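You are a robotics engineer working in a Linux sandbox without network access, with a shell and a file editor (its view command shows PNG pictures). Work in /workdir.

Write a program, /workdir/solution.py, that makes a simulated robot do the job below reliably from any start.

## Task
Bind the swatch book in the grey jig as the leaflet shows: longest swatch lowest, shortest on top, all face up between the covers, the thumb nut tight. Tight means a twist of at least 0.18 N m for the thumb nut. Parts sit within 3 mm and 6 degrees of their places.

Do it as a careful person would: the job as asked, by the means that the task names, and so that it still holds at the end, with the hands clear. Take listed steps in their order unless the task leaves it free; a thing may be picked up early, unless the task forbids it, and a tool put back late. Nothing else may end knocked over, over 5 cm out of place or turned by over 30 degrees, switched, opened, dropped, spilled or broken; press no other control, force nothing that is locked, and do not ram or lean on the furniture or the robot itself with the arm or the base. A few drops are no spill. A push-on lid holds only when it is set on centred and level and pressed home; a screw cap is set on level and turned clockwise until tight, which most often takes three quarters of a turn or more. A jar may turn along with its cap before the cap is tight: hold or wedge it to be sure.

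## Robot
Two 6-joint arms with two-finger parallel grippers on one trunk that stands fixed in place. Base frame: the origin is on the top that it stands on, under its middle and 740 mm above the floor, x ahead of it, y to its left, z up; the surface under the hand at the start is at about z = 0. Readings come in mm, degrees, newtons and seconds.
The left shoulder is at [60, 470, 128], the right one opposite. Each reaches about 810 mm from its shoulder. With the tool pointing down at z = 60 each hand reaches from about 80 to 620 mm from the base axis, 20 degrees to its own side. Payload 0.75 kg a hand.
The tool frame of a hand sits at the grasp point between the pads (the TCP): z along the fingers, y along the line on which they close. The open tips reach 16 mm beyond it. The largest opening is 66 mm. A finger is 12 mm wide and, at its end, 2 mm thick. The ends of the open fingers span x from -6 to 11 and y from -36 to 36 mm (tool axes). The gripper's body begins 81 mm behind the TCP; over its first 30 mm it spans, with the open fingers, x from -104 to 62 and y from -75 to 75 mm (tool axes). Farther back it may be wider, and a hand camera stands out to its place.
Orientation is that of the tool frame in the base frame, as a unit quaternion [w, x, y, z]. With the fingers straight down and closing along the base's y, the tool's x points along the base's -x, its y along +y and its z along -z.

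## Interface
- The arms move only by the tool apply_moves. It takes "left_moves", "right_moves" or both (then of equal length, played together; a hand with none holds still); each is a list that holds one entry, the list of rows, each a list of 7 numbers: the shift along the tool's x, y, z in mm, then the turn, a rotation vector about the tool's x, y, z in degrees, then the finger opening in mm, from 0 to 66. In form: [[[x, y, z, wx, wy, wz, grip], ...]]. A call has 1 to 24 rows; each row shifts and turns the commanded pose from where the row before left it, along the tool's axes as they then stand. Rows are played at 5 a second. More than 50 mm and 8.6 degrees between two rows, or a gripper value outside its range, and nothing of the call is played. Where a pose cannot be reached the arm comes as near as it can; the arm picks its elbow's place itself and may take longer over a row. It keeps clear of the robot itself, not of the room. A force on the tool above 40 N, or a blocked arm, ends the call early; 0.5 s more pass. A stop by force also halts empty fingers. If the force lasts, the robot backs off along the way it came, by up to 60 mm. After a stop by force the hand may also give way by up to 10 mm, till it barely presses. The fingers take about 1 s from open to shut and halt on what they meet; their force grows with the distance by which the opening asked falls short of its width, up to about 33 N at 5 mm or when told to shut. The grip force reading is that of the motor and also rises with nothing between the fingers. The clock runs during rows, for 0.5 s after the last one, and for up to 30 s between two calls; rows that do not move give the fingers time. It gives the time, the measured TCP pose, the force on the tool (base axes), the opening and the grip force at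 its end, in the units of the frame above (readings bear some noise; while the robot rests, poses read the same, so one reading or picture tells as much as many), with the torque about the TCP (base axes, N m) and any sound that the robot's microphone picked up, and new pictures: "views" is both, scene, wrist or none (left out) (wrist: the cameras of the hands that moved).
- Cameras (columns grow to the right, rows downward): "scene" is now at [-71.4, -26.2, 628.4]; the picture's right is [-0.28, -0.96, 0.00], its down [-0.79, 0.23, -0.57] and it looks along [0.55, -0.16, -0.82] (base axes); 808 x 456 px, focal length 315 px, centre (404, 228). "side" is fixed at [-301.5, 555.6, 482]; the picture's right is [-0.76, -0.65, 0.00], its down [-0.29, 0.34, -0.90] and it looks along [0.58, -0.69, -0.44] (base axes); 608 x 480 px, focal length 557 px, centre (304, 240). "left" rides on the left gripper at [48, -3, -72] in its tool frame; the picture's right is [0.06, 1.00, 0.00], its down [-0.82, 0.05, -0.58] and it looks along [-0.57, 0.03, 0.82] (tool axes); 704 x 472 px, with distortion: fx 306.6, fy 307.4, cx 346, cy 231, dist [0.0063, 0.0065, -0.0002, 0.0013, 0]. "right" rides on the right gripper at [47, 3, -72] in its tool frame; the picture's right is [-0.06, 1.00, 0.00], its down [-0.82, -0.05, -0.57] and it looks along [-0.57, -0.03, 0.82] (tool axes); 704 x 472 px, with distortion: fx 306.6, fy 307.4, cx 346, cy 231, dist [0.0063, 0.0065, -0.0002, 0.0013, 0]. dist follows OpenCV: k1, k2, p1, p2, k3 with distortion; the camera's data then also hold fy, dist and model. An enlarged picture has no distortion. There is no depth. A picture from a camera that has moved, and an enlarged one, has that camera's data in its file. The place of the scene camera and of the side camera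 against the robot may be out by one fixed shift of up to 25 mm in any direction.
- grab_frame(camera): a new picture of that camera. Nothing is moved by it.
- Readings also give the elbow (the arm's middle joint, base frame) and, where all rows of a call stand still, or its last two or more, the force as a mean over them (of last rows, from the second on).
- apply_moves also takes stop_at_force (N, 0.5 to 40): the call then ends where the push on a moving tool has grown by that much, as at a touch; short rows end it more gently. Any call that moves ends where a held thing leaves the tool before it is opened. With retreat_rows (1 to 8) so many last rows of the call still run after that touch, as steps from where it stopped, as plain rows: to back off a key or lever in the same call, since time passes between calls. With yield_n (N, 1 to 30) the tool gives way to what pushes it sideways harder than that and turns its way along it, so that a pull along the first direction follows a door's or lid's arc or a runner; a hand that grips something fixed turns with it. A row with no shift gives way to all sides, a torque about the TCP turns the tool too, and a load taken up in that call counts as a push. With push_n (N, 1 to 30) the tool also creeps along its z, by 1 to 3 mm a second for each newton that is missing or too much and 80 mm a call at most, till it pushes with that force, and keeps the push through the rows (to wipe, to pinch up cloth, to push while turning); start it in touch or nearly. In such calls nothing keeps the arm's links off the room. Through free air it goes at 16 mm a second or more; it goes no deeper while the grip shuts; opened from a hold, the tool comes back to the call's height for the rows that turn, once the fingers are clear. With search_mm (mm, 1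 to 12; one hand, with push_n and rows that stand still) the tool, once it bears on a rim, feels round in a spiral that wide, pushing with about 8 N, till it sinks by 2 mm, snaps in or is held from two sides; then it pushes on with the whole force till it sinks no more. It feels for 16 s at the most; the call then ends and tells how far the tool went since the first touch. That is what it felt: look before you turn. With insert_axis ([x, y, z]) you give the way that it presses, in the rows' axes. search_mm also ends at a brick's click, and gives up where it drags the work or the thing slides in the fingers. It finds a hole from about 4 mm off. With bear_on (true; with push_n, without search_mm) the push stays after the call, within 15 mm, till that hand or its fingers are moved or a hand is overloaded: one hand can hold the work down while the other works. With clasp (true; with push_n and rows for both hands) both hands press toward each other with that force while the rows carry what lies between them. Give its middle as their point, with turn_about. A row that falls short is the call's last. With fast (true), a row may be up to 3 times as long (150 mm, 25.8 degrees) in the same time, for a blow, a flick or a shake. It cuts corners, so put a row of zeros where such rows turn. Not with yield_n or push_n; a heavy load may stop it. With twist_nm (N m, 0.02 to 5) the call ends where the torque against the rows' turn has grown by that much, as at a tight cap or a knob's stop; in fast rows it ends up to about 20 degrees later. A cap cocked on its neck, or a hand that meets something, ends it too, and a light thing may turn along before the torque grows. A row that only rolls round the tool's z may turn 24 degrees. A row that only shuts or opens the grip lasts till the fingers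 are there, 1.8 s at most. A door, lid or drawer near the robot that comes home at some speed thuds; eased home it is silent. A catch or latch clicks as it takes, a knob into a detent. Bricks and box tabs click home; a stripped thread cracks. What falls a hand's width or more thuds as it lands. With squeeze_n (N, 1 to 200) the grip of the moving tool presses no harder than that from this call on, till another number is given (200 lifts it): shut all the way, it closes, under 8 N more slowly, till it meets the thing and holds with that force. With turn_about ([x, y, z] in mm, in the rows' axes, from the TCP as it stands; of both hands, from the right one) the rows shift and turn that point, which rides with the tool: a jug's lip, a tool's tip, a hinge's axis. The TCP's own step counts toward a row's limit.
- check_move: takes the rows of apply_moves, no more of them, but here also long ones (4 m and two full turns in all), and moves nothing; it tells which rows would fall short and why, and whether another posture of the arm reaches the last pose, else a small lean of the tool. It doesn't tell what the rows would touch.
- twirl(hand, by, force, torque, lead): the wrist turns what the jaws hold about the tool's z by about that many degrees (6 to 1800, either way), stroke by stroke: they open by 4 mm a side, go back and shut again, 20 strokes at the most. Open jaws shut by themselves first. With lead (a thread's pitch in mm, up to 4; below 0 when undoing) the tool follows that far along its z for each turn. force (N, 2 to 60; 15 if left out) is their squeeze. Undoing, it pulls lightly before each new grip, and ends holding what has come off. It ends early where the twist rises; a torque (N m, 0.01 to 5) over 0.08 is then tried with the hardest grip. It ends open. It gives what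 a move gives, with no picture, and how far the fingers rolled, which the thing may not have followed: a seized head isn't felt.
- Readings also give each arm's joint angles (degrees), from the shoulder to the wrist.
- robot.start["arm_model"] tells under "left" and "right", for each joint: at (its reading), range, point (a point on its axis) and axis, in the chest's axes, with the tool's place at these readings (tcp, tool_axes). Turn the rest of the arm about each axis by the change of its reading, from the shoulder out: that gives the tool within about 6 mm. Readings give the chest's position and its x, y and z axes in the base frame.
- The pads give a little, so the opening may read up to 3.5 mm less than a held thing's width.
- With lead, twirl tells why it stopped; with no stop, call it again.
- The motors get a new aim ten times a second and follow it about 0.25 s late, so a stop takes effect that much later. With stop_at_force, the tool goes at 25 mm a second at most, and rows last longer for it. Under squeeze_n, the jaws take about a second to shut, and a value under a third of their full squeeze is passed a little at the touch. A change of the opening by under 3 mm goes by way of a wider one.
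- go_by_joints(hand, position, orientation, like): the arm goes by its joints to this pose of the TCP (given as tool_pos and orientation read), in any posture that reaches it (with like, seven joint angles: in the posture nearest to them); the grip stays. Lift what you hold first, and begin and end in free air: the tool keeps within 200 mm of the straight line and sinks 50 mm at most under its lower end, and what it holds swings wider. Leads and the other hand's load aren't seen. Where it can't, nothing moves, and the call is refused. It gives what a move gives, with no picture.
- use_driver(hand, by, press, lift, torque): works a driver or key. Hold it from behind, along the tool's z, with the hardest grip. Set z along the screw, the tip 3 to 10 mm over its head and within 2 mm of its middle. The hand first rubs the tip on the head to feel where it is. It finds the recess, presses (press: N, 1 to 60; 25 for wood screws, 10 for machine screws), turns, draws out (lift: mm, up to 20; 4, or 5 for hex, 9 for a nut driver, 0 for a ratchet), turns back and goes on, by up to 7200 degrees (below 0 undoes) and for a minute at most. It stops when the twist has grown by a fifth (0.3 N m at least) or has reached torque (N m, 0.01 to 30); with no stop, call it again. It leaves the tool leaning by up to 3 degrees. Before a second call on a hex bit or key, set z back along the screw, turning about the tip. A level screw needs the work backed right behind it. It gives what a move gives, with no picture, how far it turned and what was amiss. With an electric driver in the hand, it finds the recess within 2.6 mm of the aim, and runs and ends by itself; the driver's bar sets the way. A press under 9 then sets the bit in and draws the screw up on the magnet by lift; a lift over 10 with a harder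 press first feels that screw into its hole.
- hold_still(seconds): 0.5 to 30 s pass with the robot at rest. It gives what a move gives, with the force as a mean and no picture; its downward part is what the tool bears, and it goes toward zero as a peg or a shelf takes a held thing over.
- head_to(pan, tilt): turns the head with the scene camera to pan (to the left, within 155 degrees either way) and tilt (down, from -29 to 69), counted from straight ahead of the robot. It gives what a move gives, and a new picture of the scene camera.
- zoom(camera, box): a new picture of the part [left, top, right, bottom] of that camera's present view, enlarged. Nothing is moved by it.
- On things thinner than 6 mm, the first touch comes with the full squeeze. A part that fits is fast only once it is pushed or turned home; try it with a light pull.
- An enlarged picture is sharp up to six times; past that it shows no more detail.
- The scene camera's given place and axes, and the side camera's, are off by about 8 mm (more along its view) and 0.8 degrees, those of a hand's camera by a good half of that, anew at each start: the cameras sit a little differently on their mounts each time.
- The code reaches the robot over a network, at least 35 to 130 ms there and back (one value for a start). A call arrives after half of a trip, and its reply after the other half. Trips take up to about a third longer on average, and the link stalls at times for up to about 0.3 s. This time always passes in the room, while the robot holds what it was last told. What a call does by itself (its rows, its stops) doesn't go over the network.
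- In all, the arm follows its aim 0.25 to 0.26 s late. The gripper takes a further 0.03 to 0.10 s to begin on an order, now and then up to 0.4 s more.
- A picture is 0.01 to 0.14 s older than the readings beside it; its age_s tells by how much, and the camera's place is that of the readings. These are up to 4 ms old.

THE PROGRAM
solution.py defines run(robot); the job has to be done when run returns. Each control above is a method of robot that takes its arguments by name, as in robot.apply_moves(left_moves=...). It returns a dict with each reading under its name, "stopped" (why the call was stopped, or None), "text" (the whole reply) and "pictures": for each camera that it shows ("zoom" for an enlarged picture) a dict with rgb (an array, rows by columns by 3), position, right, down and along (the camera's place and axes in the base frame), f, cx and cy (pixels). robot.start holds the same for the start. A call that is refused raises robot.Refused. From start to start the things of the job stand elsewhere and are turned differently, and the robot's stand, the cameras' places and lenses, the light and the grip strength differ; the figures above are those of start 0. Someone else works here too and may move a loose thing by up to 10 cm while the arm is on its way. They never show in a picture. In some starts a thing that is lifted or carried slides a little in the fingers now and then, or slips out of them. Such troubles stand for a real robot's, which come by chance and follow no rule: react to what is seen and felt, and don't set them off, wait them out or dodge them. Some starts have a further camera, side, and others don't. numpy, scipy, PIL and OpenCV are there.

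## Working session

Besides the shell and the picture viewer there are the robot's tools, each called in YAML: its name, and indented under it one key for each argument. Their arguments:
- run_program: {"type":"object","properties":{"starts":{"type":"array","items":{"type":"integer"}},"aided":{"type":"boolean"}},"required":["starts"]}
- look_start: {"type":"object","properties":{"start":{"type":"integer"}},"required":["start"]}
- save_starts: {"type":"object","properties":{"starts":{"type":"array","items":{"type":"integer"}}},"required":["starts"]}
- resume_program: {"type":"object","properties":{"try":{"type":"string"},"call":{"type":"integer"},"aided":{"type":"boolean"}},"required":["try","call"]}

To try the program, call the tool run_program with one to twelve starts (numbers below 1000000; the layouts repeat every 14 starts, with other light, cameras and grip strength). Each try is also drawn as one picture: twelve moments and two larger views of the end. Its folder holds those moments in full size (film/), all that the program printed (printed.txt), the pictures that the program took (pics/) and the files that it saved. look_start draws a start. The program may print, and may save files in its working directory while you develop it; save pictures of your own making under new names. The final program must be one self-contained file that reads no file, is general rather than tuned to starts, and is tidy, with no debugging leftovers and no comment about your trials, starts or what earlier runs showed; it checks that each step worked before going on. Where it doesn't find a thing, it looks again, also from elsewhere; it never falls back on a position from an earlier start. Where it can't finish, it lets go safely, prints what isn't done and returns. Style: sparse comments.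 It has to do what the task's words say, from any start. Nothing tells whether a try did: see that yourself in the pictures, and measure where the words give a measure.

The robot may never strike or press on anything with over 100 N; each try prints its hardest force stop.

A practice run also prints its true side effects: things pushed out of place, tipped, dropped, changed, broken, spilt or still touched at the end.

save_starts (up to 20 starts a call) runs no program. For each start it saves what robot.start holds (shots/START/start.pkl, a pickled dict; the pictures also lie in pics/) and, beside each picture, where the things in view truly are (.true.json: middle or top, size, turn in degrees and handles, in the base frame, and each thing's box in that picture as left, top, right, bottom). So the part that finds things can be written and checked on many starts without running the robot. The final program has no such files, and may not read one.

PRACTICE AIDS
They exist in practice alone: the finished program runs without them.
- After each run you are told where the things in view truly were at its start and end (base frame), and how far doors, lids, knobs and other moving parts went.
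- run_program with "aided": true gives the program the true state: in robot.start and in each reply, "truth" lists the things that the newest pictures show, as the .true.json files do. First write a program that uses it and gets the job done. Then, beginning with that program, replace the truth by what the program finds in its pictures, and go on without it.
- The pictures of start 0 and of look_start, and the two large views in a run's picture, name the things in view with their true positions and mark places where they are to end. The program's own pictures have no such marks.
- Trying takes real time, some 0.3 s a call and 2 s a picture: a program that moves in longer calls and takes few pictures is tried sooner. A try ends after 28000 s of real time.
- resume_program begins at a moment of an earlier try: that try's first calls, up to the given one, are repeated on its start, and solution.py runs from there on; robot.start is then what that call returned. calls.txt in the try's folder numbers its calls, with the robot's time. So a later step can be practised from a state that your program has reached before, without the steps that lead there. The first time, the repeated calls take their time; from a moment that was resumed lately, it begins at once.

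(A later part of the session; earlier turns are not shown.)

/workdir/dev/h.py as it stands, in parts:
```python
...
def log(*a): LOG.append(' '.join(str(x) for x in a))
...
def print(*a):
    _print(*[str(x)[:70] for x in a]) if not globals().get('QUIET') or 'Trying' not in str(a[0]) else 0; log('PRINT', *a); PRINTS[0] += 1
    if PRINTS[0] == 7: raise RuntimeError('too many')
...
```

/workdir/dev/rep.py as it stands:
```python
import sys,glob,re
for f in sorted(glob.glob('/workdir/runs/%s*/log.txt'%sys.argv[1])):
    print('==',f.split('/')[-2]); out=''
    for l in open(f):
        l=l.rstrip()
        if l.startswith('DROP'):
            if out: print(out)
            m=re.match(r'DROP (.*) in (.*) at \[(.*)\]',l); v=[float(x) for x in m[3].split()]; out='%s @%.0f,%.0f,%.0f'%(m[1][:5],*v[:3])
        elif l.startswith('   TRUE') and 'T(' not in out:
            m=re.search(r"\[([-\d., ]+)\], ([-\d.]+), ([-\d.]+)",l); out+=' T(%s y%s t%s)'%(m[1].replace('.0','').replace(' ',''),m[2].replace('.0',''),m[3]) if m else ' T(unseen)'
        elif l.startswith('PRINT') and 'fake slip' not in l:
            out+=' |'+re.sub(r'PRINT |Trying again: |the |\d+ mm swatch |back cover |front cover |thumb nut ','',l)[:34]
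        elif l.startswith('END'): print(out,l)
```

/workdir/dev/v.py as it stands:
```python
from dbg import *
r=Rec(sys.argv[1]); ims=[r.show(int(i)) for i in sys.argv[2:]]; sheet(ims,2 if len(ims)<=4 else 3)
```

run_program:
  starts: [0,1,3,4,5,6,7,8,9,12,13,146]
  aided: true

```text
start 0: the program ran to its end; ended at 2017 s after 1575 calls; force stops 0; side effects: swatch front is still touched; picture: runs/039_start0/film.png
truly, at the start (base frame, mm): back cover middle [427.0, 163.0, 43.0], turned 20.0 degrees; grey swatch middle [246.0, -333.0, 18.0], turned -70.0 degrees; blue swatch middle [192.0, 181.0, 18.0], turned -65.0 degrees; green swatch middle [270.0, 30.0, 18.0], turned -65.0 degrees; yellow swatch middle [320.0, -488.0, 18.0], turned -70.0 degrees; orange swatch middle [172.0, 266.0, 18.0], turned -65.0 degrees; pink swatch middle [246.0, -243.0, 18.0], turned -70.0 degrees; purple swatch middle [308.0, -401.0, 18.0], turned -70.0 degrees; white swatch middle [261.0, 120.0, 18.0], turned -65.0 degrees; front cover middle [468.0, -219.0, 19.0], turned -153.0 degrees; thumb nut middle [431.0, -394.0, 8.0], turned -93.0 degrees; card rest middle [427.0, 163.0, 8.0], turned 20.0 degrees; card rest middle [210.0, 143.0, 8.0], turned -65.0 degrees; leaflet middle [631.0, -7.0, 133.0], turned -90.0 degrees; card rest middle [260.0, -373.0, 8.0], turned -70.0 degrees; card rest middle [468.0, -219.0, 8.0], turned -153.0 degrees
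truly, at the end (base frame, mm): back cover middle [298.0, -98.0, 47.0], turned -91.0 degrees; grey swatch middle [302.0, -104.0, 27.0], turned -87.0 degrees; blue swatch middle [309.0, -99.0, 31.0], turned -91.0 degrees; green swatch middle [315.0, -99.0, 35.0], turned -91.0 degrees; yellow swatch middle [321.0, -99.0, 39.0], turned -91.0 degrees; orange swatch middle [327.0, -99.0, 44.0], turned -91.0 degrees; pink swatch middle [333.0, -99.0, 48.0], turned -92.0 degrees; purple swatch middle [339.0, -99.0, 52.0], turned -92.0 degrees; white swatch middle [345.0, -101.0, 56.0], turned -89.0 degrees; front cover middle [352.0, -100.0, 68.0], turned -90.0 degrees; thumb nut middle [431.0, -394.0, 8.0], turned -93.0 degrees; card rest middle [467.0, -220.0, 8.0], turned -153.0 degrees; rolled sock middle [322.0, 435.0, 22.0], turned -23.0 degrees; rolled sock middle [250.0, 435.0, 22.0], turned -90.0 degrees; rolled sock middle [394.0, 435.0, 22.0], turned 44.0 degrees; card rest middle [210.0, 143.0, 8.0], turned -65.0 degrees
^^^^^^^^^^^^^^^^^^^^^^^^^^
  File "solution.py", line 1367, in print

start 1: the program ran to its end; ended at 463 s after 256 calls; force stops 0; side effects: none; picture: runs/039_start1/film.png
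truly, at the start (base frame, mm): back cover middle [456.0, 215.0, 43.0], turned -25.0 degrees; grey swatch middle [255.0, -198.0, 18.0], turned -108.0 degrees; blue swatch middle [237.0, 327.0, 18.0], turned -101.0 degrees; green swatch middle [211.0, 158.0, 18.0], turned -101.0 degrees; yellow swatch middle [219.0, -365.0, 18.0], turned -108.0 degrees; orange swatch middle [270.0, 407.0, 18.0], turned -101.0 degrees; pink swatch middle [310.0, -126.0, 18.0], turned -108.0 degrees; purple swatch middle [262.0, -290.0, 18.0], turned -108.0 degrees; white swatch middle [257.0, 236.0, 18.0], turned -101.0 degrees; front cover middle [435.0, -200.0, 19.0], turned 167.0 degrees; thumb nut middle [501.0, -196.0, 8.0], turned -80.0 degrees; card rest middle [229.0, 285.0, 8.0], turned -101.0 degrees; card rest middle [456.0, 215.0, 8.0], turned -25.0 degrees; card rest middle [241.0, -238.0, 8.0], turned -108.0 degrees; card rest middle [435.0, -200.0, 8.0], turned 167.0 degrees; leaflet middle [644.0, -35.0, 133.0], turned -90.0 degrees
truly, at the end (base frame, mm): back cover middle [297.0, -1.0, 47.0], turned -90.0 degrees; grey swatch middle [303.0, 0.0, 27.0], turned -90.0 degrees; blue swatch middle [310.0, 4.0, 57.0], turned -89.0 degrees; green swatch middle [211.0, 158.0, 18.0], turned -101.0 degrees; yellow swatch middle [219.0, -365.0, 18.0], turned -108.0 degrees; orange swatch middle [270.0, 407.0, 18.0], turned -101.0 degrees; pink swatch middle [310.0, -125.0, 18.0], turned -108.0 degrees; purple swatch middle [262.0, -290.0, 18.0], turned -108.0 degrees; white swatch middle [257.0, 236.0, 18.0], turned -101.0 degrees; front cover middle [435.0, -200.0, 19.0], turned 167.0 degrees; thumb nut middle [501.0, -196.0, 8.0], turned -80.0 degrees; card rest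 middle [229.0, 285.0, 8.0], turned -101.0 degrees; card rest middle [241.0, -238.0, 8.0], turned -108.0 degrees; card rest middle [435.0, -200.0, 8.0], turned 167.0 degrees; card rest middle [455.0, 216.0, 8.0], turned -25.0 degrees; rolled sock middle [250.0, 535.0, 22.0], turned -90.0 degrees
^^^^^^^^^^^^^^^^^^^^^^^^^^
  File "solution.py", line 1367, in print

start 3: the program ran to its end; ended at 471 s after 269 calls; force stops 0; side effects: none; picture: runs/039_start3/film.png
truly, at the start (base frame, mm): back cover middle [453.0, 165.0, 43.0], turned 0.0 degrees; grey swatch middle [289.0, -230.0, 18.0], turned -96.0 degrees; blue swatch middle [255.0, 295.0, 18.0], turned -75.0 degrees; green swatch middle [305.0, 132.0, 18.0], turned -75.0 degrees; yellow swatch middle [288.0, -401.0, 18.0], turned -96.0 degrees; orange swatch middle [251.0, 382.0, 18.0], turned -75.0 degrees; pink swatch middle [328.0, -149.0, 18.0], turned -96.0 degrees; purple swatch middle [316.0, -318.0, 18.0], turned -96.0 degrees; white swatch middle [312.0, 222.0, 18.0], turned -75.0 degrees; front cover middle [444.0, -172.0, 19.0], turned -163.0 degrees; thumb nut middle [484.0, -252.0, 8.0], turned 87.0 degrees; card rest middle [285.0, -272.0, 8.0], turned -96.0 degrees; card rest middle [453.0, 165.0, 8.0], turned 0.0 degrees; card rest middle [444.0, -172.0, 8.0], turned -163.0 degrees; card rest middle [266.0, 254.0, 8.0], turned -75.0 degrees; leaflet middle [629.0, 49.0, 133.0], turned -84.0 degrees
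truly, at the end (base frame, mm): back cover middle [299.0, -1.0, 47.0], turned -90.0 degrees; grey swatch middle [300.0, -196.0, 16.0], turned -96.0 degrees; blue swatch middle [255.0, 295.0, 18.0], turned -75.0 degrees; green swatch middle [305.0, 132.0, 18.0], turned -75.0 degrees; yellow swatch middle [293.0, -390.0, 18.0], turned -96.0 degrees; orange swatch middle [251.0, 382.0, 18.0], turned -75.0 degrees; pink swatch middle [335.0, -150.0, 22.0], turned -96.0 degrees; purple swatch middle [320.0, -308.0, 18.0], turned -96.0 degrees; white swatch middle [312.0, 222.0, 18.0], turned -75.0 degrees; front cover middle [444.0, -172.0, 19.0], turned -163.0 degrees; thumb nut middle [484.0, -252.0, 8.0], turned 87.0 degrees; card rest middle [288.0, -261.0, 8.0], turned -96.0 degrees; card rest middle [444.0, -172.0, 8.0], turned -163.0 degrees; card rest middle [266.0, 254.0, 8.0], turned -75.0 degrees; rolled sock middle [322.0, 535.0, 22.0], turned -23.0 degrees; rolled sock middle [250.0, 535.0, 22.0], turned -90.0 degrees
^^^^^^^^^^^^^^^^^^^^^^^^^^
  File "solution.py", line 1367, in print

start 4: the program ran to its end; ended at 839 s after 497 calls; force stops 0; side effects: none; picture: runs/039_start4/film.png
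truly, at the start (base frame, mm): back cover middle [409.0, 121.0, 43.0], turned 4.0 degrees; grey swatch middle [244.0, -279.0, 18.0], turned -93.0 degrees; blue swatch middle [206.0, 235.0, 18.0], turned -67.0 degrees; green swatch middle [276.0, 80.0, 18.0], turned -67.0 degrees; yellow swatch middle [255.0, -450.0, 18.0], turned -93.0 degrees; orange swatch middle [190.0, 320.0, 18.0], turned -67.0 degrees; pink swatch middle [278.0, -195.0, 18.0], turned -93.0 degrees; purple swatch middle [276.0, -365.0, 18.0], turned -93.0 degrees; white swatch middle [271.0, 170.0, 18.0], turned -67.0 degrees; front cover middle [453.0, -240.0, 19.0], turned -170.0 degrees; thumb nut middle [468.0, -334.0, 8.0], turned -98.0 degrees; card rest middle [409.0, 121.0, 8.0], turned 4.0 degrees; card rest middle [242.0, -321.0, 8.0], turned -93.0 degrees; card rest middle [222.0, 196.0, 8.0], turned -67.0 degrees; card rest middle [453.0, -240.0, 8.0], turned -170.0 degrees; leaflet middle [640.0, 11.0, 133.0], turned -89.0 degrees
truly, at the end (base frame, mm): back cover middle [299.0, -49.0, 47.0], turned -91.0 degrees; grey swatch middle [303.0, -49.0, 27.0], turned -90.0 degrees; blue swatch middle [309.0, -49.0, 31.0], turned -91.0 degrees; green swatch middle [316.0, -49.0, 36.0], turned -90.0 degrees; yellow swatch middle [321.0, -51.0, 40.0], turned -90.0 degrees; orange swatch middle [257.0, 133.0, 22.0], turned -81.0 degrees; pink swatch middle [278.0, -195.0, 18.0], turned -93.0 degrees; purple swatch middle [276.0, -365.0, 18.0], turned -93.0 degrees; white swatch middle [272.0, 167.0, 18.0], turned -70.0 degrees; front cover middle [453.0, -240.0, 19.0], turned -170.0 degrees; thumb nut middle [468.0, -334.0, 8.0], turned -98.0 degrees; card rest middle [242.0,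 -321.0, 8.0], turned -93.0 degrees; card rest middle [453.0, -240.0, 8.0], turned -170.0 degrees; rolled sock middle [322.0, 485.0, 22.0], turned -23.0 degrees; rolled sock middle [250.0, 485.0, 22.0], turned -90.0 degrees; card rest middle [224.0, 189.0, 8.0], turned -68.0 degrees
^^^^^^^^^^^^^^^^^^^^^^^^^^
  File "solution.py", line 1367, in print

start 5: the program ran to its end; ended at 618 s after 452 calls; force stops 0; side effects: swatch blue is still touched; picture: runs/039_start5/film.png
truly, at the start (base frame, mm): back cover middle [450.0, 98.0, 43.0], turned 3.0 degrees; grey swatch middle [231.0, -291.0, 18.0], turned -81.0 degrees; blue swatch middle [283.0, 261.0, 18.0], turned -102.0 degrees; green swatch middle [254.0, 93.0, 18.0], turned -102.0 degrees; yellow swatch middle [276.0, -456.0, 18.0], turned -81.0 degrees; orange swatch middle [317.0, 340.0, 18.0], turned -102.0 degrees; pink swatch middle [247.0, -203.0, 18.0], turned -81.0 degrees; purple swatch middle [280.0, -369.0, 18.0], turned -81.0 degrees; white swatch middle [301.0, 170.0, 18.0], turned -102.0 degrees; front cover middle [433.0, -193.0, 19.0], turned 144.0 degrees; thumb nut middle [424.0, -359.0, 8.0], turned -99.0 degrees; card rest middle [450.0, 98.0, 8.0], turned 3.0 degrees; card rest middle [274.0, 219.0, 8.0], turned -102.0 degrees; card rest middle [433.0, -193.0, 8.0], turned 144.0 degrees; card rest middle [238.0, -333.0, 8.0], turned -81.0 degrees; leaflet middle [609.0, -66.0, 133.0], turned -89.0 degrees
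truly, at the end (base frame, mm): back cover middle [297.0, -48.0, 47.0], turned -91.0 degrees; grey swatch middle [303.0, -50.0, 27.0], turned -90.0 degrees; blue swatch middle [307.0, -49.0, 38.0], turned -90.0 degrees; green swatch middle [254.0, 93.0, 18.0], turned -102.0 degrees; yellow swatch middle [276.0, -456.0, 18.0], turned -81.0 degrees; orange swatch middle [317.0, 340.0, 18.0], turned -102.0 degrees; pink swatch middle [247.0, -203.0, 18.0], turned -81.0 degrees; purple swatch middle [280.0, -369.0, 18.0], turned -81.0 degrees; white swatch middle [301.0, 170.0, 18.0], turned -102.0 degrees; front cover middle [433.0, -193.0, 19.0], turned 144.0 degrees; thumb nut middle [424.0, -359.0, 8.0], turned -99.0 degrees; card rest middle [433.0, -193.0, 8.0], turned 144.0 degrees; card rest middle [450.0, 98.0, 8.0], turned 3.0 degrees; card rest middle [238.0, -333.0, 8.0], turned -81.0 degrees; leaflet middle [609.0, -66.0, 133.0], turned -89.0 degrees; card rest middle [274.0, 219.0, 8.0], turned -102.0 degrees
^^^^^^^^^^^^^^^^^^^^^^^^^^
  File "solution.py", line 1367, in print

start 6: the program ran to its end; ended at 1281 s after 811 calls; force stops 0; side effects: none; picture: runs/039_start6/film.png
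truly, at the start (base frame, mm): back cover middle [384.0, 255.0, 43.0], turned -3.0 degrees; grey swatch middle [241.0, -181.0, 18.0], turned -70.0 degrees; blue swatch middle [253.0, 342.0, 18.0], turned -90.0 degrees; green swatch middle [258.0, 172.0, 18.0], turned -90.0 degrees; yellow swatch middle [317.0, -334.0, 18.0], turned -70.0 degrees; orange swatch middle [271.0, 427.0, 18.0], turned -90.0 degrees; pink swatch middle [239.0, -91.0, 18.0], turned -70.0 degrees; purple swatch middle [304.0, -248.0, 18.0], turned -70.0 degrees; white swatch middle [288.0, 257.0, 18.0], turned -90.0 degrees; front cover middle [461.0, -59.0, 19.0], turned -172.0 degrees; thumb nut middle [467.0, -248.0, 8.0], turned -80.0 degrees; card rest middle [461.0, -59.0, 8.0], turned -172.0 degrees; card rest middle [384.0, 255.0, 8.0], turned -3.0 degrees; card rest middle [253.0, 299.0, 8.0], turned -90.0 degrees; card rest middle [255.0, -220.0, 8.0], turned -70.0 degrees; leaflet middle [636.0, 107.0, 133.0], turned -96.0 degrees
truly, at the end (base frame, mm): back cover middle [299.0, 50.0, 47.0], turned -90.0 degrees; grey swatch middle [304.0, 50.0, 27.0], turned -90.0 degrees; blue swatch middle [309.0, 50.0, 31.0], turned -90.0 degrees; green swatch middle [316.0, 50.0, 35.0], turned -90.0 degrees; yellow swatch middle [321.0, 49.0, 40.0], turned -90.0 degrees; orange swatch middle [327.0, 50.0, 44.0], turned -91.0 degrees; pink swatch middle [333.0, 50.0, 48.0], turned -90.0 degrees; purple swatch middle [339.0, 49.0, 52.0], turned -89.0 degrees; white swatch middle [345.0, 49.0, 56.0], turned -88.0 degrees; front cover middle [353.0, 49.0, 61.0], turned -88.0 degrees; thumb nut middle [376.0, 50.0, 71.0], turned 94.0 degrees; card rest middle [254.0, 297.0, 8.0], turned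 -90.0 degrees; card rest middle [384.0, 256.0, 8.0], turned -3.0 degrees; card rest middle [257.0, -219.0, 8.0], turned -69.0 degrees; rolled sock middle [322.0, 585.0, 22.0], turned -23.0 degrees; rolled sock middle [250.0, 585.0, 22.0], turned -90.0 degrees
The swatch book is bound.

start 7: the program ran to its end; ended at 378 s after 191 calls; force stops 0; side effects: none; picture: runs/039_start7/film.png
truly, at the start (base frame, mm): back cover middle [357.0, 229.0, 43.0], turned -2.0 degrees; grey swatch middle [244.0, -258.0, 18.0], turned -87.0 degrees; blue swatch middle [211.0, 238.0, 18.0], turned -87.0 degrees; green swatch middle [227.0, 68.0, 18.0], turned -87.0 degrees; yellow swatch middle [272.0, -426.0, 18.0], turned -87.0 degrees; orange swatch middle [224.0, 324.0, 18.0], turned -87.0 degrees; pink swatch middle [268.0, -171.0, 18.0], turned -87.0 degrees; purple swatch middle [284.0, -340.0, 18.0], turned -87.0 degrees; white swatch middle [252.0, 155.0, 18.0], turned -87.0 degrees; front cover middle [397.0, -188.0, 19.0], turned 168.0 degrees; thumb nut middle [392.0, -350.0, 8.0], turned -85.0 degrees; card rest middle [397.0, -188.0, 8.0], turned 168.0 degrees; card rest middle [246.0, -300.0, 8.0], turned -87.0 degrees; leaflet middle [567.0, 27.0, 133.0], turned -95.0 degrees; card rest middle [357.0, 229.0, 8.0], turned -2.0 degrees; card rest middle [213.0, 195.0, 8.0], turned -87.0 degrees
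truly, at the end (base frame, mm): back cover middle [249.0, -51.0, 47.0], turned -90.0 degrees; grey swatch middle [256.0, -52.0, 48.0], turned -89.0 degrees; blue swatch middle [211.0, 238.0, 18.0], turned -87.0 degrees; green swatch middle [227.0, 68.0, 18.0], turned -87.0 degrees; yellow swatch middle [272.0, -426.0, 18.0], turned -87.0 degrees; orange swatch middle [224.0, 324.0, 18.0], turned -87.0 degrees; pink swatch middle [268.0, -171.0, 18.0], turned -87.0 degrees; purple swatch middle [284.0, -341.0, 18.0], turned -87.0 degrees; white swatch middle [252.0, 155.0, 18.0], turned -87.0 degrees; front cover middle [397.0, -188.0, 19.0], turned 168.0 degrees; thumb nut middle [392.0, -350.0, 8.0], turned -85.0 degrees; card rest middle [213.0, 195.0, 8.0], turned -87.0 degrees; card rest middle [357.0, 229.0, 8.0], turned -2.0 degrees; card rest middle [246.0, -300.0, 8.0], turned -87.0 degrees; rolled sock middle [200.0, 485.0, 22.0], turned -90.0 degrees; card rest middle [397.0, -188.0, 8.0], turned 168.0 degrees
^^^^^^^^^^^^^^^^^^^^^^^^^^
  File "solution.py", line 1367, in print

start 8: the program ran to its end; ended at 785 s after 558 calls; force stops 0; side effects: none; picture: runs/039_start8/film.png
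truly, at the start (base frame, mm): back cover middle [425.0, 150.0, 43.0], turned 11.0 degrees; grey swatch middle [271.0, -327.0, 18.0], turned -83.0 degrees; blue swatch middle [269.0, 221.0, 18.0], turned -97.0 degrees; green swatch middle [255.0, 51.0, 18.0], turned -97.0 degrees; yellow swatch middle [309.0, -494.0, 18.0], turned -83.0 degrees; orange swatch middle [297.0, 303.0, 18.0], turned -97.0 degrees; pink swatch middle [291.0, -239.0, 18.0], turned -83.0 degrees; purple swatch middle [317.0, -407.0, 18.0], turned -83.0 degrees; white swatch middle [295.0, 132.0, 18.0], turned -97.0 degrees; front cover middle [429.0, -233.0, 19.0], turned -175.0 degrees; thumb nut middle [421.0, -360.0, 8.0], turned 74.0 degrees; card rest middle [425.0, 150.0, 8.0], turned 11.0 degrees; card rest middle [264.0, 178.0, 8.0], turned -97.0 degrees; card rest middle [276.0, -369.0, 8.0], turned -83.0 degrees; card rest middle [429.0, -233.0, 8.0], turned -175.0 degrees; leaflet middle [620.0, -132.0, 133.0], turned -94.0 degrees
truly, at the end (base frame, mm): back cover middle [297.0, -98.0, 47.0], turned -91.0 degrees; grey swatch middle [301.0, -98.0, 27.0], turned -91.0 degrees; blue swatch middle [307.0, -98.0, 31.0], turned -91.0 degrees; green swatch middle [313.0, -99.0, 36.0], turned -91.0 degrees; yellow swatch middle [322.0, -99.0, 54.0], turned -89.0 degrees; orange swatch middle [297.0, 303.0, 18.0], turned -97.0 degrees; pink swatch middle [291.0, -239.0, 18.0], turned -83.0 degrees; purple swatch middle [316.0, -407.0, 18.0], turned -83.0 degrees; white swatch middle [295.0, 132.0, 18.0], turned -97.0 degrees; front cover middle [429.0, -233.0, 19.0], turned -175.0 degrees; thumb nut middle [421.0, -360.0, 8.0], turned 74.0 degrees; rolled sock middle [250.0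, 435.0, 22.0], turned -90.0 degrees; rolled sock middle [322.0, 435.0, 22.0], turned -23.0 degrees; card rest middle [264.0, 178.0, 8.0], turned -97.0 degrees; rolled face cloth middle [250.0, 510.0, 29.0], turned -23.0 degrees; rolled sock middle [394.0, 435.0, 22.0], turned 44.0 degrees
^^^^^^^^^^^^^^^^^^^^^^^^^^
  File "solution.py", line 1367, in print

start 9: the program ran to its end; ended at 211 s after 105 calls; force stops 0; side effects: none; picture: runs/039_start9/film.png
truly, at the start (base frame, mm): back cover middle [466.0, 265.0, 43.0], turned 3.0 degrees; grey swatch middle [228.0, -143.0, 18.0], turned -109.0 degrees; blue swatch middle [320.0, 344.0, 18.0], turned -91.0 degrees; green swatch middle [323.0, 174.0, 18.0], turned -91.0 degrees; yellow swatch middle [189.0, -310.0, 18.0], turned -109.0 degrees; orange swatch middle [339.0, 429.0, 18.0], turned -91.0 degrees; pink swatch middle [284.0, -73.0, 18.0], turned -109.0 degrees; purple swatch middle [234.0, -235.0, 18.0], turned -109.0 degrees; white swatch middle [355.0, 259.0, 18.0], turned -91.0 degrees; front cover middle [450.0, -6.0, 19.0], turned -168.0 degrees; thumb nut middle [497.0, -225.0, 8.0], turned -66.0 degrees; card rest middle [319.0, 302.0, 8.0], turned -91.0 degrees; card rest middle [466.0, 265.0, 8.0], turned 3.0 degrees; card rest middle [450.0, -6.0, 8.0], turned -168.0 degrees; card rest middle [214.0, -183.0, 8.0], turned -109.0 degrees; leaflet middle [654.0, 35.0, 133.0], turned -93.0 degrees
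truly, at the end (base frame, mm): back cover middle [304.0, 66.0, 72.0], turned -82.0 degrees; grey swatch middle [228.0, -143.0, 18.0], turned -109.0 degrees; blue swatch middle [320.0, 344.0, 18.0], turned -91.0 degrees; green swatch middle [323.0, 174.0, 18.0], turned -91.0 degrees; yellow swatch middle [189.0, -310.0, 18.0], turned -109.0 degrees; orange swatch middle [339.0, 429.0, 18.0], turned -91.0 degrees; pink swatch middle [284.0, -73.0, 18.0], turned -109.0 degrees; purple swatch middle [234.0, -235.0, 18.0], turned -109.0 degrees; white swatch middle [355.0, 259.0, 18.0], turned -91.0 degrees; front cover middle [450.0, -6.0, 19.0], turned -168.0 degrees; thumb nut middle [497.0, -225.0, 8.0], turned -66.0 degrees; card rest middle [319.0, 302.0, 8.0], turned -91.0 degrees; card rest middle [214.0, -183.0, 8.0], turned -109.0 degrees; card rest middle [465.0, 265.0, 8.0], turned 3.0 degrees; rolled sock middle [322.0, 585.0, 22.0], turned -23.0 degrees; rolled sock middle [250.0, 585.0, 22.0], turned -90.0 degrees
^^^^^^^^^^^^^^^^^^^^^^^^^^
  File "solution.py", line 1367, in print

start 12: the program ran to its end; ended at 554 s after 337 calls; force stops 0; side effects: none; picture: runs/039_start12/film.png
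truly, at the start (base frame, mm): back cover middle [451.0, 117.0, 43.0], turned 18.0 degrees; grey swatch middle [237.0, -342.0, 18.0], turned -74.0 degrees; blue swatch middle [268.0, 192.0, 18.0], turned -90.0 degrees; green swatch middle [275.0, 22.0, 18.0], turned -90.0 degrees; yellow swatch middle [302.0, -500.0, 18.0], turned -74.0 degrees; orange swatch middle [286.0, 277.0, 18.0], turned -90.0 degrees; pink swatch middle [242.0, -252.0, 18.0], turned -74.0 degrees; purple swatch middle [296.0, -413.0, 18.0], turned -74.0 degrees; white swatch middle [304.0, 107.0, 18.0], turned -90.0 degrees; front cover middle [441.0, -192.0, 19.0], turned -173.0 degrees; thumb nut middle [410.0, -373.0, 8.0], turned -21.0 degrees; card rest middle [268.0, 149.0, 8.0], turned -90.0 degrees; card rest middle [451.0, 117.0, 8.0], turned 18.0 degrees; card rest middle [249.0, -382.0, 8.0], turned -74.0 degrees; card rest middle [441.0, -192.0, 8.0], turned -173.0 degrees; leaflet middle [641.0, -163.0, 133.0], turned -91.0 degrees
truly, at the end (base frame, mm): back cover middle [297.0, -101.0, 47.0], turned -90.0 degrees; grey swatch middle [302.0, -101.0, 27.0], turned -90.0 degrees; blue swatch middle [308.0, -101.0, 31.0], turned -90.0 degrees; green swatch middle [315.0, -101.0, 36.0], turned -90.0 degrees; yellow swatch middle [339.0, -164.0, 10.0], turned -89.0 degrees; orange swatch middle [286.0, 277.0, 18.0], turned -90.0 degrees; pink swatch middle [242.0, -252.0, 18.0], turned -74.0 degrees; purple swatch middle [296.0, -413.0, 18.0], turned -74.0 degrees; white swatch middle [306.0, 107.0, 18.0], turned -90.0 degrees; front cover middle [441.0, -192.0, 19.0], turned -173.0 degrees; thumb nut middle [410.0, -373.0, 8.0], turned -21.0 degrees; card rest middle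 [269.0, 149.0, 8.0], turned -90.0 degrees; rolled sock middle [250.0, 435.0, 22.0], turned -90.0 degrees; rolled sock middle [322.0, 435.0, 22.0], turned -23.0 degrees; rolled face cloth middle [250.0, 510.0, 29.0], turned -23.0 degrees; rolled sock middle [394.0, 435.0, 22.0], turned 44.0 degrees
^^^^^^^^^^^^^^^^^^^^^^^^^^
  File "solution.py", line 1367, in print

start 13: the program ran to its end; ended at 800 s after 455 calls; force stops 0; side effects: none; picture: runs/039_start13/film.png
truly, at the start (base frame, mm): back cover middle [444.0, 224.0, 43.0], turned 2.0 degrees; grey swatch middle [225.0, -279.0, 18.0], turned -88.0 degrees; blue swatch middle [263.0, 232.0, 18.0], turned -75.0 degrees; green swatch middle [312.0, 69.0, 18.0], turned -75.0 degrees; yellow swatch middle [250.0, -448.0, 18.0], turned -88.0 degrees; orange swatch middle [258.0, 319.0, 18.0], turned -75.0 degrees; pink swatch middle [251.0, -193.0, 18.0], turned -88.0 degrees; purple swatch middle [264.0, -363.0, 18.0], turned -88.0 degrees; white swatch middle [319.0, 159.0, 18.0], turned -75.0 degrees; front cover middle [409.0, -232.0, 19.0], turned 149.0 degrees; thumb nut middle [376.0, -346.0, 8.0], turned -60.0 degrees; card rest middle [274.0, 191.0, 8.0], turned -75.0 degrees; card rest middle [444.0, 224.0, 8.0], turned 2.0 degrees; card rest middle [409.0, -232.0, 8.0], turned 149.0 degrees; card rest middle [226.0, -322.0, 8.0], turned -88.0 degrees; leaflet middle [617.0, -152.0, 133.0], turned -96.0 degrees
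truly, at the end (base frame, mm): back cover middle [297.0, -52.0, 47.0], turned -89.0 degrees; grey swatch middle [302.0, -53.0, 27.0], turned -88.0 degrees; blue swatch middle [308.0, -55.0, 31.0], turned -86.0 degrees; green swatch middle [302.0, 3.0, 17.0], turned -81.0 degrees; yellow swatch middle [250.0, -448.0, 18.0], turned -88.0 degrees; orange swatch middle [240.0, 314.0, 18.0], turned -78.0 degrees; pink swatch middle [251.0, -193.0, 18.0], turned -88.0 degrees; purple swatch middle [264.0, -363.0, 18.0], turned -88.0 degrees; white swatch middle [293.0, 154.0, 18.0], turned -64.0 degrees; front cover middle [409.0, -232.0, 19.0], turned 149.0 degrees; thumb nut middle [376.0, -346.0, 8.0], turned -60.0 degrees; card rest middle [249.0, 186.0, 8.0], turned -78.0 degrees; rolled sock middle [322.0, 485.0, 22.0], turned -23.0 degrees; rolled sock middle [250.0, 485.0, 22.0], turned -90.0 degrees; rolled sock middle [394.0, 485.0, 22.0], turned 44.0 degrees; card rest middle [409.0, -232.0, 8.0], turned 149.0 degrees
^^^^^^^^^^^^^^^^^^^^^^^^^^
  File "solution.py", line 1367, in print

start 146: the program ran to its end; ended at 565 s after 330 calls; force stops 0; side effects: none; picture: runs/039_start146/film.png
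truly, at the start (base frame, mm): back cover middle [384.0, 255.0, 43.0], turned -3.0 degrees; grey swatch middle [241.0, -181.0, 18.0], turned -70.0 degrees; blue swatch middle [253.0, 342.0, 18.0], turned -90.0 degrees; green swatch middle [258.0, 172.0, 18.0], turned -90.0 degrees; yellow swatch middle [317.0, -334.0, 18.0], turned -70.0 degrees; orange swatch middle [271.0, 427.0, 18.0], turned -90.0 degrees; pink swatch middle [239.0, -91.0, 18.0], turned -70.0 degrees; purple swatch middle [304.0, -248.0, 18.0], turned -70.0 degrees; white swatch middle [288.0, 257.0, 18.0], turned -90.0 degrees; front cover middle [461.0, -59.0, 19.0], turned -172.0 degrees; thumb nut middle [467.0, -248.0, 8.0], turned -80.0 degrees; card rest middle [384.0, 255.0, 8.0], turned -3.0 degrees; card rest middle [253.0, 299.0, 8.0], turned -90.0 degrees; card rest middle [255.0, -220.0, 8.0], turned -70.0 degrees; card rest middle [461.0, -59.0, 8.0], turned -172.0 degrees; leaflet middle [636.0, 107.0, 133.0], turned -96.0 degrees
truly, at the end (base frame, mm): back cover middle [298.0, 49.0, 47.0], turned -90.0 degrees; grey swatch middle [303.0, 49.0, 27.0], turned -89.0 degrees; blue swatch middle [308.0, 54.0, 56.0], turned -89.0 degrees; green swatch middle [258.0, 172.0, 18.0], turned -90.0 degrees; yellow swatch middle [317.0, -334.0, 18.0], turned -70.0 degrees; orange swatch middle [271.0, 427.0, 18.0], turned -90.0 degrees; pink swatch middle [239.0, -91.0, 18.0], turned -70.0 degrees; purple swatch middle [304.0, -248.0, 18.0], turned -70.0 degrees; white swatch middle [288.0, 257.0, 18.0], turned -90.0 degrees; front cover middle [461.0, -59.0, 19.0], turned -172.0 degrees; thumb nut middle [467.0, -248.0, 8.0], turned -80.0 degrees; card rest middle [253.0, 299.0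, 8.0], turned -90.0 degrees; card rest middle [376.0, 257.0, 8.0], turned -6.0 degrees; card rest middle [255.0, -220.0, 8.0], turned -70.0 degrees; card rest middle [461.0, -59.0, 8.0], turned -172.0 degrees; rolled sock middle [250.0, 585.0, 22.0], turned -90.0 degrees
^^^^^^^^^^^^^^^^^^^^^^^^^^
  File "solution.py", line 1367, in print
```

```bash
cd /workdir/dev; python3 rep.py 039
```

```text
== 039_start0
back  @-244,68,22 T(122,-105,27 y-8 t0) |this is not 176 mm swatch
176 m @2,0,97 |does not go in
164 m @-245,44,66 T(122,-113,2 y-10 t0) |this is not 164 mm swatch
152 m @-3,12,100 T(293,-34,10 y-80 t10)
140 m @37,-289,96 T(319,-484,18 y-72 t0)
128 m @-248,39,22 T(120,-105,2 y-9 t0)
116 m @-86,-132,96 T(245,-244,18 y-71 t0)
104 m @3,1,95 T(341,-105,67 y-90 t17) |this is not 104 mm swatch |right hand cannot reach there
92 mm @1,-1,98 T(345,-100,56 y-90 t0) |does not lie square |does not lie square |does not lie square |does not lie square |does not lie square |^^^^^^^^^^^^^^^^^^^^^^^^^^ END real 2530 calls 1575
== 039_start1
back  @40,87,99 T(379,112,42 y-56 t3)
176 m @-4,-19,93 T(287,-73,19 y-98 t15)
164 m @1,-0,89 T(310,4,57 y-89 t18) |this is not 164 mm swatch |this is not 164 mm swatch |this is not 164 mm swatch |this is not 164 mm swatch |this is not 164 mm swatch |this is not 164 mm swatch |^^^^^^^^^^^^^^^^^^^^^^^^^^ END real 712 calls 256
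== 039_start12
back  @-29,200,98 T(312,73,48 y-51 t0)
176 m @1,-0,87 |has slipped out
164 m @-42,295,96 T(268,192,18 y-90 t0)
152 m @-1,-2,69 |has slipped out
140 m @4,-12,94 T(339,-164,10 y-89 t16) |this is not 140 mm swatch |this is not 140 mm swatch |this is not 140 mm swatch |this is not 140 mm swatch |this is not 140 mm swatch |this is not 140 mm swatch |^^^^^^^^^^^^^^^^^^^^^^^^^^ END real 782 calls 337
== 039_start13
back  @70,246,96 T(393,188,34 y6 t18) |fingers missed back cover |fingers missed back cover |fingers missed back cover |this is not 176 mm swatch
176 m @0,-0,83 |has slipped out
164 m @-70,287,93 T(243,222,18 y-77 t0)
152 m @-0,4,101 T(302,7,19 y-83 t19) |right hand cannot reach there |fingers missed 152 mm swatch |fingers missed 152 mm swatch |fingers missed 152 mm swatch |fingers missed 152 mm swatch |right hand cannot reach there |^^^^^^^^^^^^^^^^^^^^^^^^^^ END real 1073 calls 455
== 039_start146
back  @17,186,96 T(369,226,45 y-16 t4)
176 m @1,2,90 T(306,50,48 y-89 t14) |this is not 176 mm swatch |this is not 176 mm swatch |this is not 176 mm swatch
164 m @-1,-0,94 T(308,54,56 y-89 t18) |this is not 164 mm swatch |this is not 164 mm swatch |this is not 164 mm swatch |this is not 164 mm swatch |this is not 164 mm swatch |this is not 164 mm swatch |^^^^^^^^^^^^^^^^^^^^^^^^^^ END real 833 calls 330
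== 039_start3
back  @63,131,100 T(406,107,68 y-29 t17)
176 m @-9,-110,92 T(297,-201,15 y-95 t15) |fingers missed 176 mm swatch |fingers missed 176 mm swatch |fingers missed 176 mm swatch |fingers missed 176 mm swatch |fingers missed 176 mm swatch |fingers missed 176 mm swatch |^^^^^^^^^^^^^^^^^^^^^^^^^^ END real 732 calls 269
== 039_start4
back  @1,5,99 T(289,16,38 y-70 t11) |this is not 176 mm swatch
176 m @-3,-19,90 T(287,-122,8 y-90 t13)
164 m @-46,132,94 T(239,150,22 y-74 t0) |left hand cannot reach there
152 m @2,1,81 |has slipped out
140 m @-1,-6,90 T(336,-116,10 y-94 t14)
128 m @-43,115,94 T(257,133,22 y-81 t24) |is not where it was |this is not 128 mm swatch |is not where it was |this is not 128 mm swatch |is not where it was |this is not 128 mm swatch |^^^^^^^^^^^^^^^^^^^^^^^^^^ END real 1112 calls 497
== 039_start5
back  @65,178,95 T(425,92,42 y6 t15)
176 m @1,1,87 |has slipped out |is not in jig T(306,-49,48 y-90 t14) |this is not 176 mm swatch |this is not 176 mm swatch |this is not 176 mm swatch |does not lie square |does not lie square |^^^^^^^^^^^^^^^^^^^^^^^^^^ END real 891 calls 452
== 039_start6
back  @12,91,96 T(338,152,47 y-46 t4)
176 m @2,-0,80 |has slipped out
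164 m @0,0,81 |has slipped out |is not where it was T(310,49,31 y-90 t0)
152 m @0,-2,87 |has slipped out
140 m @-3,-239,95 T(317,-295,21 y-73 t5)
128 m @-59,378,95 T(271,423,18 y-91 t0)
116 m @-0,-0,86 |has slipped out
104 m @-36,-284,94 T(304,-246,18 y-70 t0)
92 mm @-12,50,93 T(310,176,18 y-90 t0)
front @86,-130,98 T(459,-59,19 y-172 t0)
thumb @-10,-191,101 T(406,-184,8 y-56 t0) |The swatch book is bound. END real 1690 calls 811
== 039_start7
back  @32,280,94 T(354,229,43 y-1 t0)
176 m @2,0,89 |has slipped out |is not in jig T(256,-52,48 y-89 t14) |this is not 176 mm swatch |this is not 176 mm swatch |this is not 176 mm swatch |this is not 176 mm swatch |this is not 176 mm swatch |^^^^^^^^^^^^^^^^^^^^^^^^^^ END real 613 calls 191
== 039_start8
back  @36,327,99 T(425,150,43 y11 t0)
176 m @-19,-128,93 T(273,-326,18 y-84 t0)
164 m @-43,315,96 T(269,220,18 y-97 t0)
152 m @-2,-1,92 |has slipped out |does not go in
140 m @-1,0,97 T(322,-99,54 y-89 t12) |this is not 140 mm swatch |this is not 140 mm swatch |this is not 140 mm swatch |this is not 140 mm swatch |this is not 140 mm swatch |this is not 140 mm swatch |^^^^^^^^^^^^^^^^^^^^^^^^^^ END real 1062 calls 558
== 039_start9
back  @2,2,98 T(304,66,72 y-82 t16) |is not where it was |left camera does not show jig |left camera does not show jig |is not to be seen |left camera does not show jig |is not to be seen |^^^^^^^^^^^^^^^^^^^^^^^^^^ END real 348 calls 105
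```

```bash
cd /workdir/dev; cat > after.py <<'E'
import sys,glob
f=glob.glob('/workdir/runs/%s/log.txt'%sys.argv[1])[0]
L=open(f).read().split('\n'); idx=[i for i,l in enumerate(L) if l.startswith('DROP') or 'left the tool' in l and 'STOPPED' in l]
i=idx[int(sys.argv[2])]; n=0
for l in L[i:]:
    if any(k in l for k in ('see_jig','see_post','POST','TROUBLE','recover [','survey [','way_for [','sight [')) and '-v' not in sys.argv: continue
    print(l[:210]); n+=1
    if n>=int(sys.argv[3]): break
E
python3 after.py 039_start1 -1 16; python3 after.py 039_start7 -1 22; python3 after.py 039_start12 -1 12;  python3 after.py 039_start3 -1 14
```

```text
DROP 164 mm swatch in move/move at [ 1.  -0.1 89.3  0.8  0.2  0.4] call 178
    mv travel/goto miss [ 1.7 -0.4 -7.5] F [-1.4, 3.2, -0.3] w 0.0 part [ 1.  -0.1 89.3  0.8  0.2  0.4]
PRINT Trying again: the left hand met something: fake slip
   TRUE [('blue swatch', [310.0, 4.0, 57.0], -89.0, 18)]
   MAP 4 93@291,229,-10 142@278,-383,-18 126@321,396,-10 104@304,-302,-18 153@275,146,-10 117@356,-139,-18 68@437,-223,-100 195@417,4,0
   way left (0, 0) True
  #68 look_for/match 164 mm swatch [267.8 147.1  20.1  -0.3  -1.3 -10.3] d [-1.7  0.4  1.8 -0.2 -1.3 -0.3] sup [0.95, 1.0, 1.0, 1.0]
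PRINT Trying again: this is not the 164 mm swatch
   TRUE [('blue swatch', [310.0, 4.0, 57.0], -89.0, 18)]
   MAP 5 92@291,229,-10 142@279,-383,-18 129@322,396,-10 153@276,145,-10 106@305,-302,-16 117@357,-139,-18 69@438,-223,-100 195@417,4,0
   way left (0, 0) True
  #72 look_for/match 164 mm swatch [268.7 146.6  19.3  -0.5  -0.7 -10.3] d [-1.9  1.   1.  -0.5 -0.7 -0.3] sup [0.97, 1.0, 1.0, 1.0]
PRINT Trying again: this is not the 164 mm swatch
   TRUE [('blue swatch', [310.0, 4.0, 57.0], -89.0, 18)]
   MAP 6 93@290,229,-10 128@320,396,-10 141@277,-382,-18 105@303,-302,-18 153@274,146,-10 117@355,-139,-20 69@436,-223,-100 196@417,5,2
   way left (0, 0) True
DROP 176 mm swatch in hover/rec at [ 1.5  0.3 88.8 -0.6  0.2 -0.2] call 115
    sink put_in/hover False 1.9,-0.0,11.1 0.4,1.2,5.8 rot [-0.6  0.2 -0.2] F [-1.0, -1.8, 0.8] elbow 76
    sink add/put_in True 0.4,1.2,12.8 0.5,0.9,8.5 0.7,0.4,4.3 -0.2,0.1,1.3 0.2,-0.3,-0.1 rot [-0.7  0.2  0. ] F [0.8, 1.0, 1.4] elbow 78
PRINT Trying again: the 176 mm swatch has slipped out
inspect ['right', '176 mm swatch'] call 121 t 221
  #45 inspect/match 176 mm swatch [329.1 -46.3  36.5   0.2  -1.4   3.2] d [ 0.5  6.2  6.5  0.2 -1.4  3.3] sup [0.49, 0.11, 0.0, 0.0]
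  #46 inspect/match 176 mm swatch [329.2 -46.3  36.8   0.2  -1.4   3.2] d [ 0.6  6.1  6.8  0.2 -1.4  3.3] sup [0.49, 0.11, 0.0, 0.0]
  #47 settle/inspect 176 mm swatch [329.1 -46.3  36.5   0.2  -1.4   3.2] d [ 0.5  6.2  6.5  0.2 -1.4  3.3] sup [0.49, 0.11, 0.0, 0.0]
  #48 inspect/match 176 mm swatch [344.4 -63.4  34.3   3.6 -10.2  -0.4] d [ 15.9 -11.    4.3   3.6 -10.2  -0.3] sup [0.49, 0.22, 0.0, 0.07]
  #49 inspect/match 176 mm swatch [331.8 -59.   47.5  -0.2  -6.6  -1.7] d [ 3.2 -6.6 17.6 -0.2 -6.6 -1.6] sup [0.51, 0.17, 0.0, 0.14]
  #50 settle/inspect 176 mm swatch [330.  -58.5  49.7   1.   -0.   -3.3] d [ 1.4 -6.  19.8  1.  -0.  -3.2] sup [0.53, 0.17, 0.0, 0.14]
  #54 inspect/match 176 mm swatch [327.2 -47.1  36.4   0.2   0.9   3.4] d [-0.   5.6  6.5  0.2  0.9  3.5] sup [0.51, 0.0, 0.0, 0.0]
  #55 inspect/match 176 mm swatch [327.2 -47.1  36.4   0.2   0.9   3.4] d [-0.   5.6  6.5  0.2  0.9  3.5] sup [0.51, 0.0, 0.0, 0.0]
  #56 settle/inspect 176 mm swatch [327.2 -47.1  36.1   0.2   0.6   3.4] d [-0.   5.6  6.2  0.2  0.6  3.5] sup [0.51, 0.0, 0.0, 0.0]
  #57 inspect/match 176 mm swatch [319.5 -54.5  64.    0.4 -12.2  -0.1] d [ -7.6  -1.8  34.    0.4 -12.2   0. ] sup [0.63, 0.11, 0.0, 0.07]
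  #58 inspect/match 176 mm swatch [354.8 -53.3  77.2  -0.2 -14.5   0.4] d [ 27.7  -0.6  47.2  -0.2 -14.5   0.5] sup [0.82, 0.0, 0.0, 0.29]
  #59 settle/inspect 176 mm swatch [354.9 -53.2  77.2  -0.9 -14.5   0.3] d [ 27.7  -0.5  47.3  -0.9 -14.5   0.4] sup [0.81, 0.0, 0.0, 0.39]
PRINT Trying again: the 176 mm swatch is not in the jig
   TRUE [('grey swatch', [256.0, -52.0, 48.0], -89.0, 14)]
   MAP 3 92@261,170,2 138@298,-407,4 102@294,-324,4 128@253,342,2 152@265,84,2 114@286,-156,4 165@257,256,2 80@366,-198,-102 198@332,-43,-2
   way left (10, 0) True
  #63 look_for/match 176 mm swatch [291.7 243.1  13.2   0.4   3.4   2.5] d [ 6.3 -2.2 -6.8  0.5  3.4  0.5] sup [0.83, 1.0, 0.88, 0.5]
DROP 140 mm swatch in move/move at [  4.  -12.4  94.   -1.3  -0.6   0.3] call 274
    mv travel/goto miss [  4.2 -11.5  -3.5] F [-2.4, -3.7, -0.8] w 0.0 part [  4.  -12.4  94.   -1.3  -0.6   0.3]
PRINT Trying again: the right hand met something: fake slip
   TRUE [('yellow swatch', [339.0, -164.0, 10.0], -89.0, 16)]
   MAP 4 93@335,103,0 129@335,273,0 105@329,-406,14 117@281,-242,16 80@443,-218,-84
   way left (0, 0) False
  #83 look_for/match 140 mm swatch [336.8 272.5  18.4   0.3   0.4  -1.4] d [ 1.3  4.   2.3  0.3  0.4 -1.4] sup [0.97, 1.0, 0.0, 1.0]
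PRINT Trying again: this is not the 140 mm swatch
   TRUE [('yellow swatch', [339.0, -164.0, 10.0], -89.0, 16)]
   MAP 5 90@335,103,-2 128@335,273,0 105@329,-406,14 117@281,-242,14 80@443,-218,-84
   way left (0, 0) False
  #84 look_for/match 140 mm swatch [336.7 273.9  18.6   0.1   0.1  -1.3] d [ 1.1  5.4  2.4  0.1  0.1 -1.3] sup [0.96, 1.0, 0.0, 1.0]
DROP 176 mm swatch in move/move at [  -8.9 -109.9   92.3    0.3   -0.2   -3.8] call 107
    mv travel/goto miss [ -10.5 -106.3   -4.8] F [-4.1, -4.2, -1.0] w 0.0 part [  -8.9 -109.9   92.3    0.3   -0.2   -3.8]
PRINT Trying again: the right hand met something: fake slip
   TRUE [('grey swatch', [297.0, -201.0, 15.0], -95.0, 15)]
   MAP 3 93@333,228,14 142@334,-408,-6 105@343,-323,-6 129@290,392,14 154@355,147,14 174@357,-207,-4 117@362,-154,-8 165@312,310,14 80@443,-196,-74
   way right (0, 0) True
  #44 look_for/match 176 mm swatch [ 376.5 -216.    10.8   -5.7    0.4   -5.8] d [  7.8  -0.6 -10.5  -5.7   0.2  -1.8] sup [1.0, 0.42, 0.0, 1.0]
seize ['right', '176 mm swatch'] call 121 t 224
  #45 corrected/match 176 mm swatch [ 369.4 -213.3   17.4  -12.1    0.3   -6.3] d [-7.4  1.2  6.8 -6.3 -0.3 -0.5] sup [0.98, 0.72, 0.0, 1.0]
    sink seize2/seize True -0.5,0.7,8.1 -0.4,0.2,5.6 0.3,0.2,4.3 0.6,0.3,2.7 0.7,0.0,2.1 0.7,-0.5,1.6 0.8,-0.6,1.3 0.6,-1.5,0.1 rot [-0.3 -0.2 -0.1] F [-0.9, -3.8, 12.0] elbow 100
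  #46 corrected/match 176 mm swatch [ 370.4 -211.1   18.1  -13.5    0.5   -7. ] d [ 0.7  2.1  1.2 -1.5  0.2 -0.7] sup [0.99, 0.67, 0.0, 1.0]
    sink seize2/seize False -0.3,-2.0,9.1 -0.5,-0.9,8.6 -0.6,-0.8,8.3 -0.9,-2.0,8.5 rot [ 1.4 -0.4 -0.6] F [1.1, -2.3, 3.4] elbow 100
PRINT Trying again: the fingers missed the 176 mm swatch
   TRUE [('grey swatch', [298.0, -196.0, 15.0], -96.0, 17)]
```

```bash
cd /workdir/dev; python3 - <<'E'
import cv2,numpy as np
from dbg import *
ims=[]
for run,n,(x,y) in (('039_start1',4,(310,4)),('039_start12',4,(339,-164)),('039_start3',3,(297,-201)),('039_start4',9,(257,133)),('039_start9',2,(304,66)),('039_start13',9,(302,7))):
    import glob
    fs=sorted(glob.glob('/workdir/runs/%s/plan*.jpg'%run)); f=fs[-2] if run in('039_start4',) else fs[min(n-1,len(fs)-1)]
    im=cv2.imread(f); u,v=660-y,660-x
    ims.append(cv2.resize(im[v-150:v+130,u-120:u+120],None,fx=1.7,fy=1.7,interpolation=cv2.INTER_CUBIC))
cv2.imwrite('/workdir/pics/n.png',np.vstack([np.hstack(ims[:3]),np.hstack(ims[3:])]))
E
python3 v.py 039_start7 45 58
```

```text
(no output)
```

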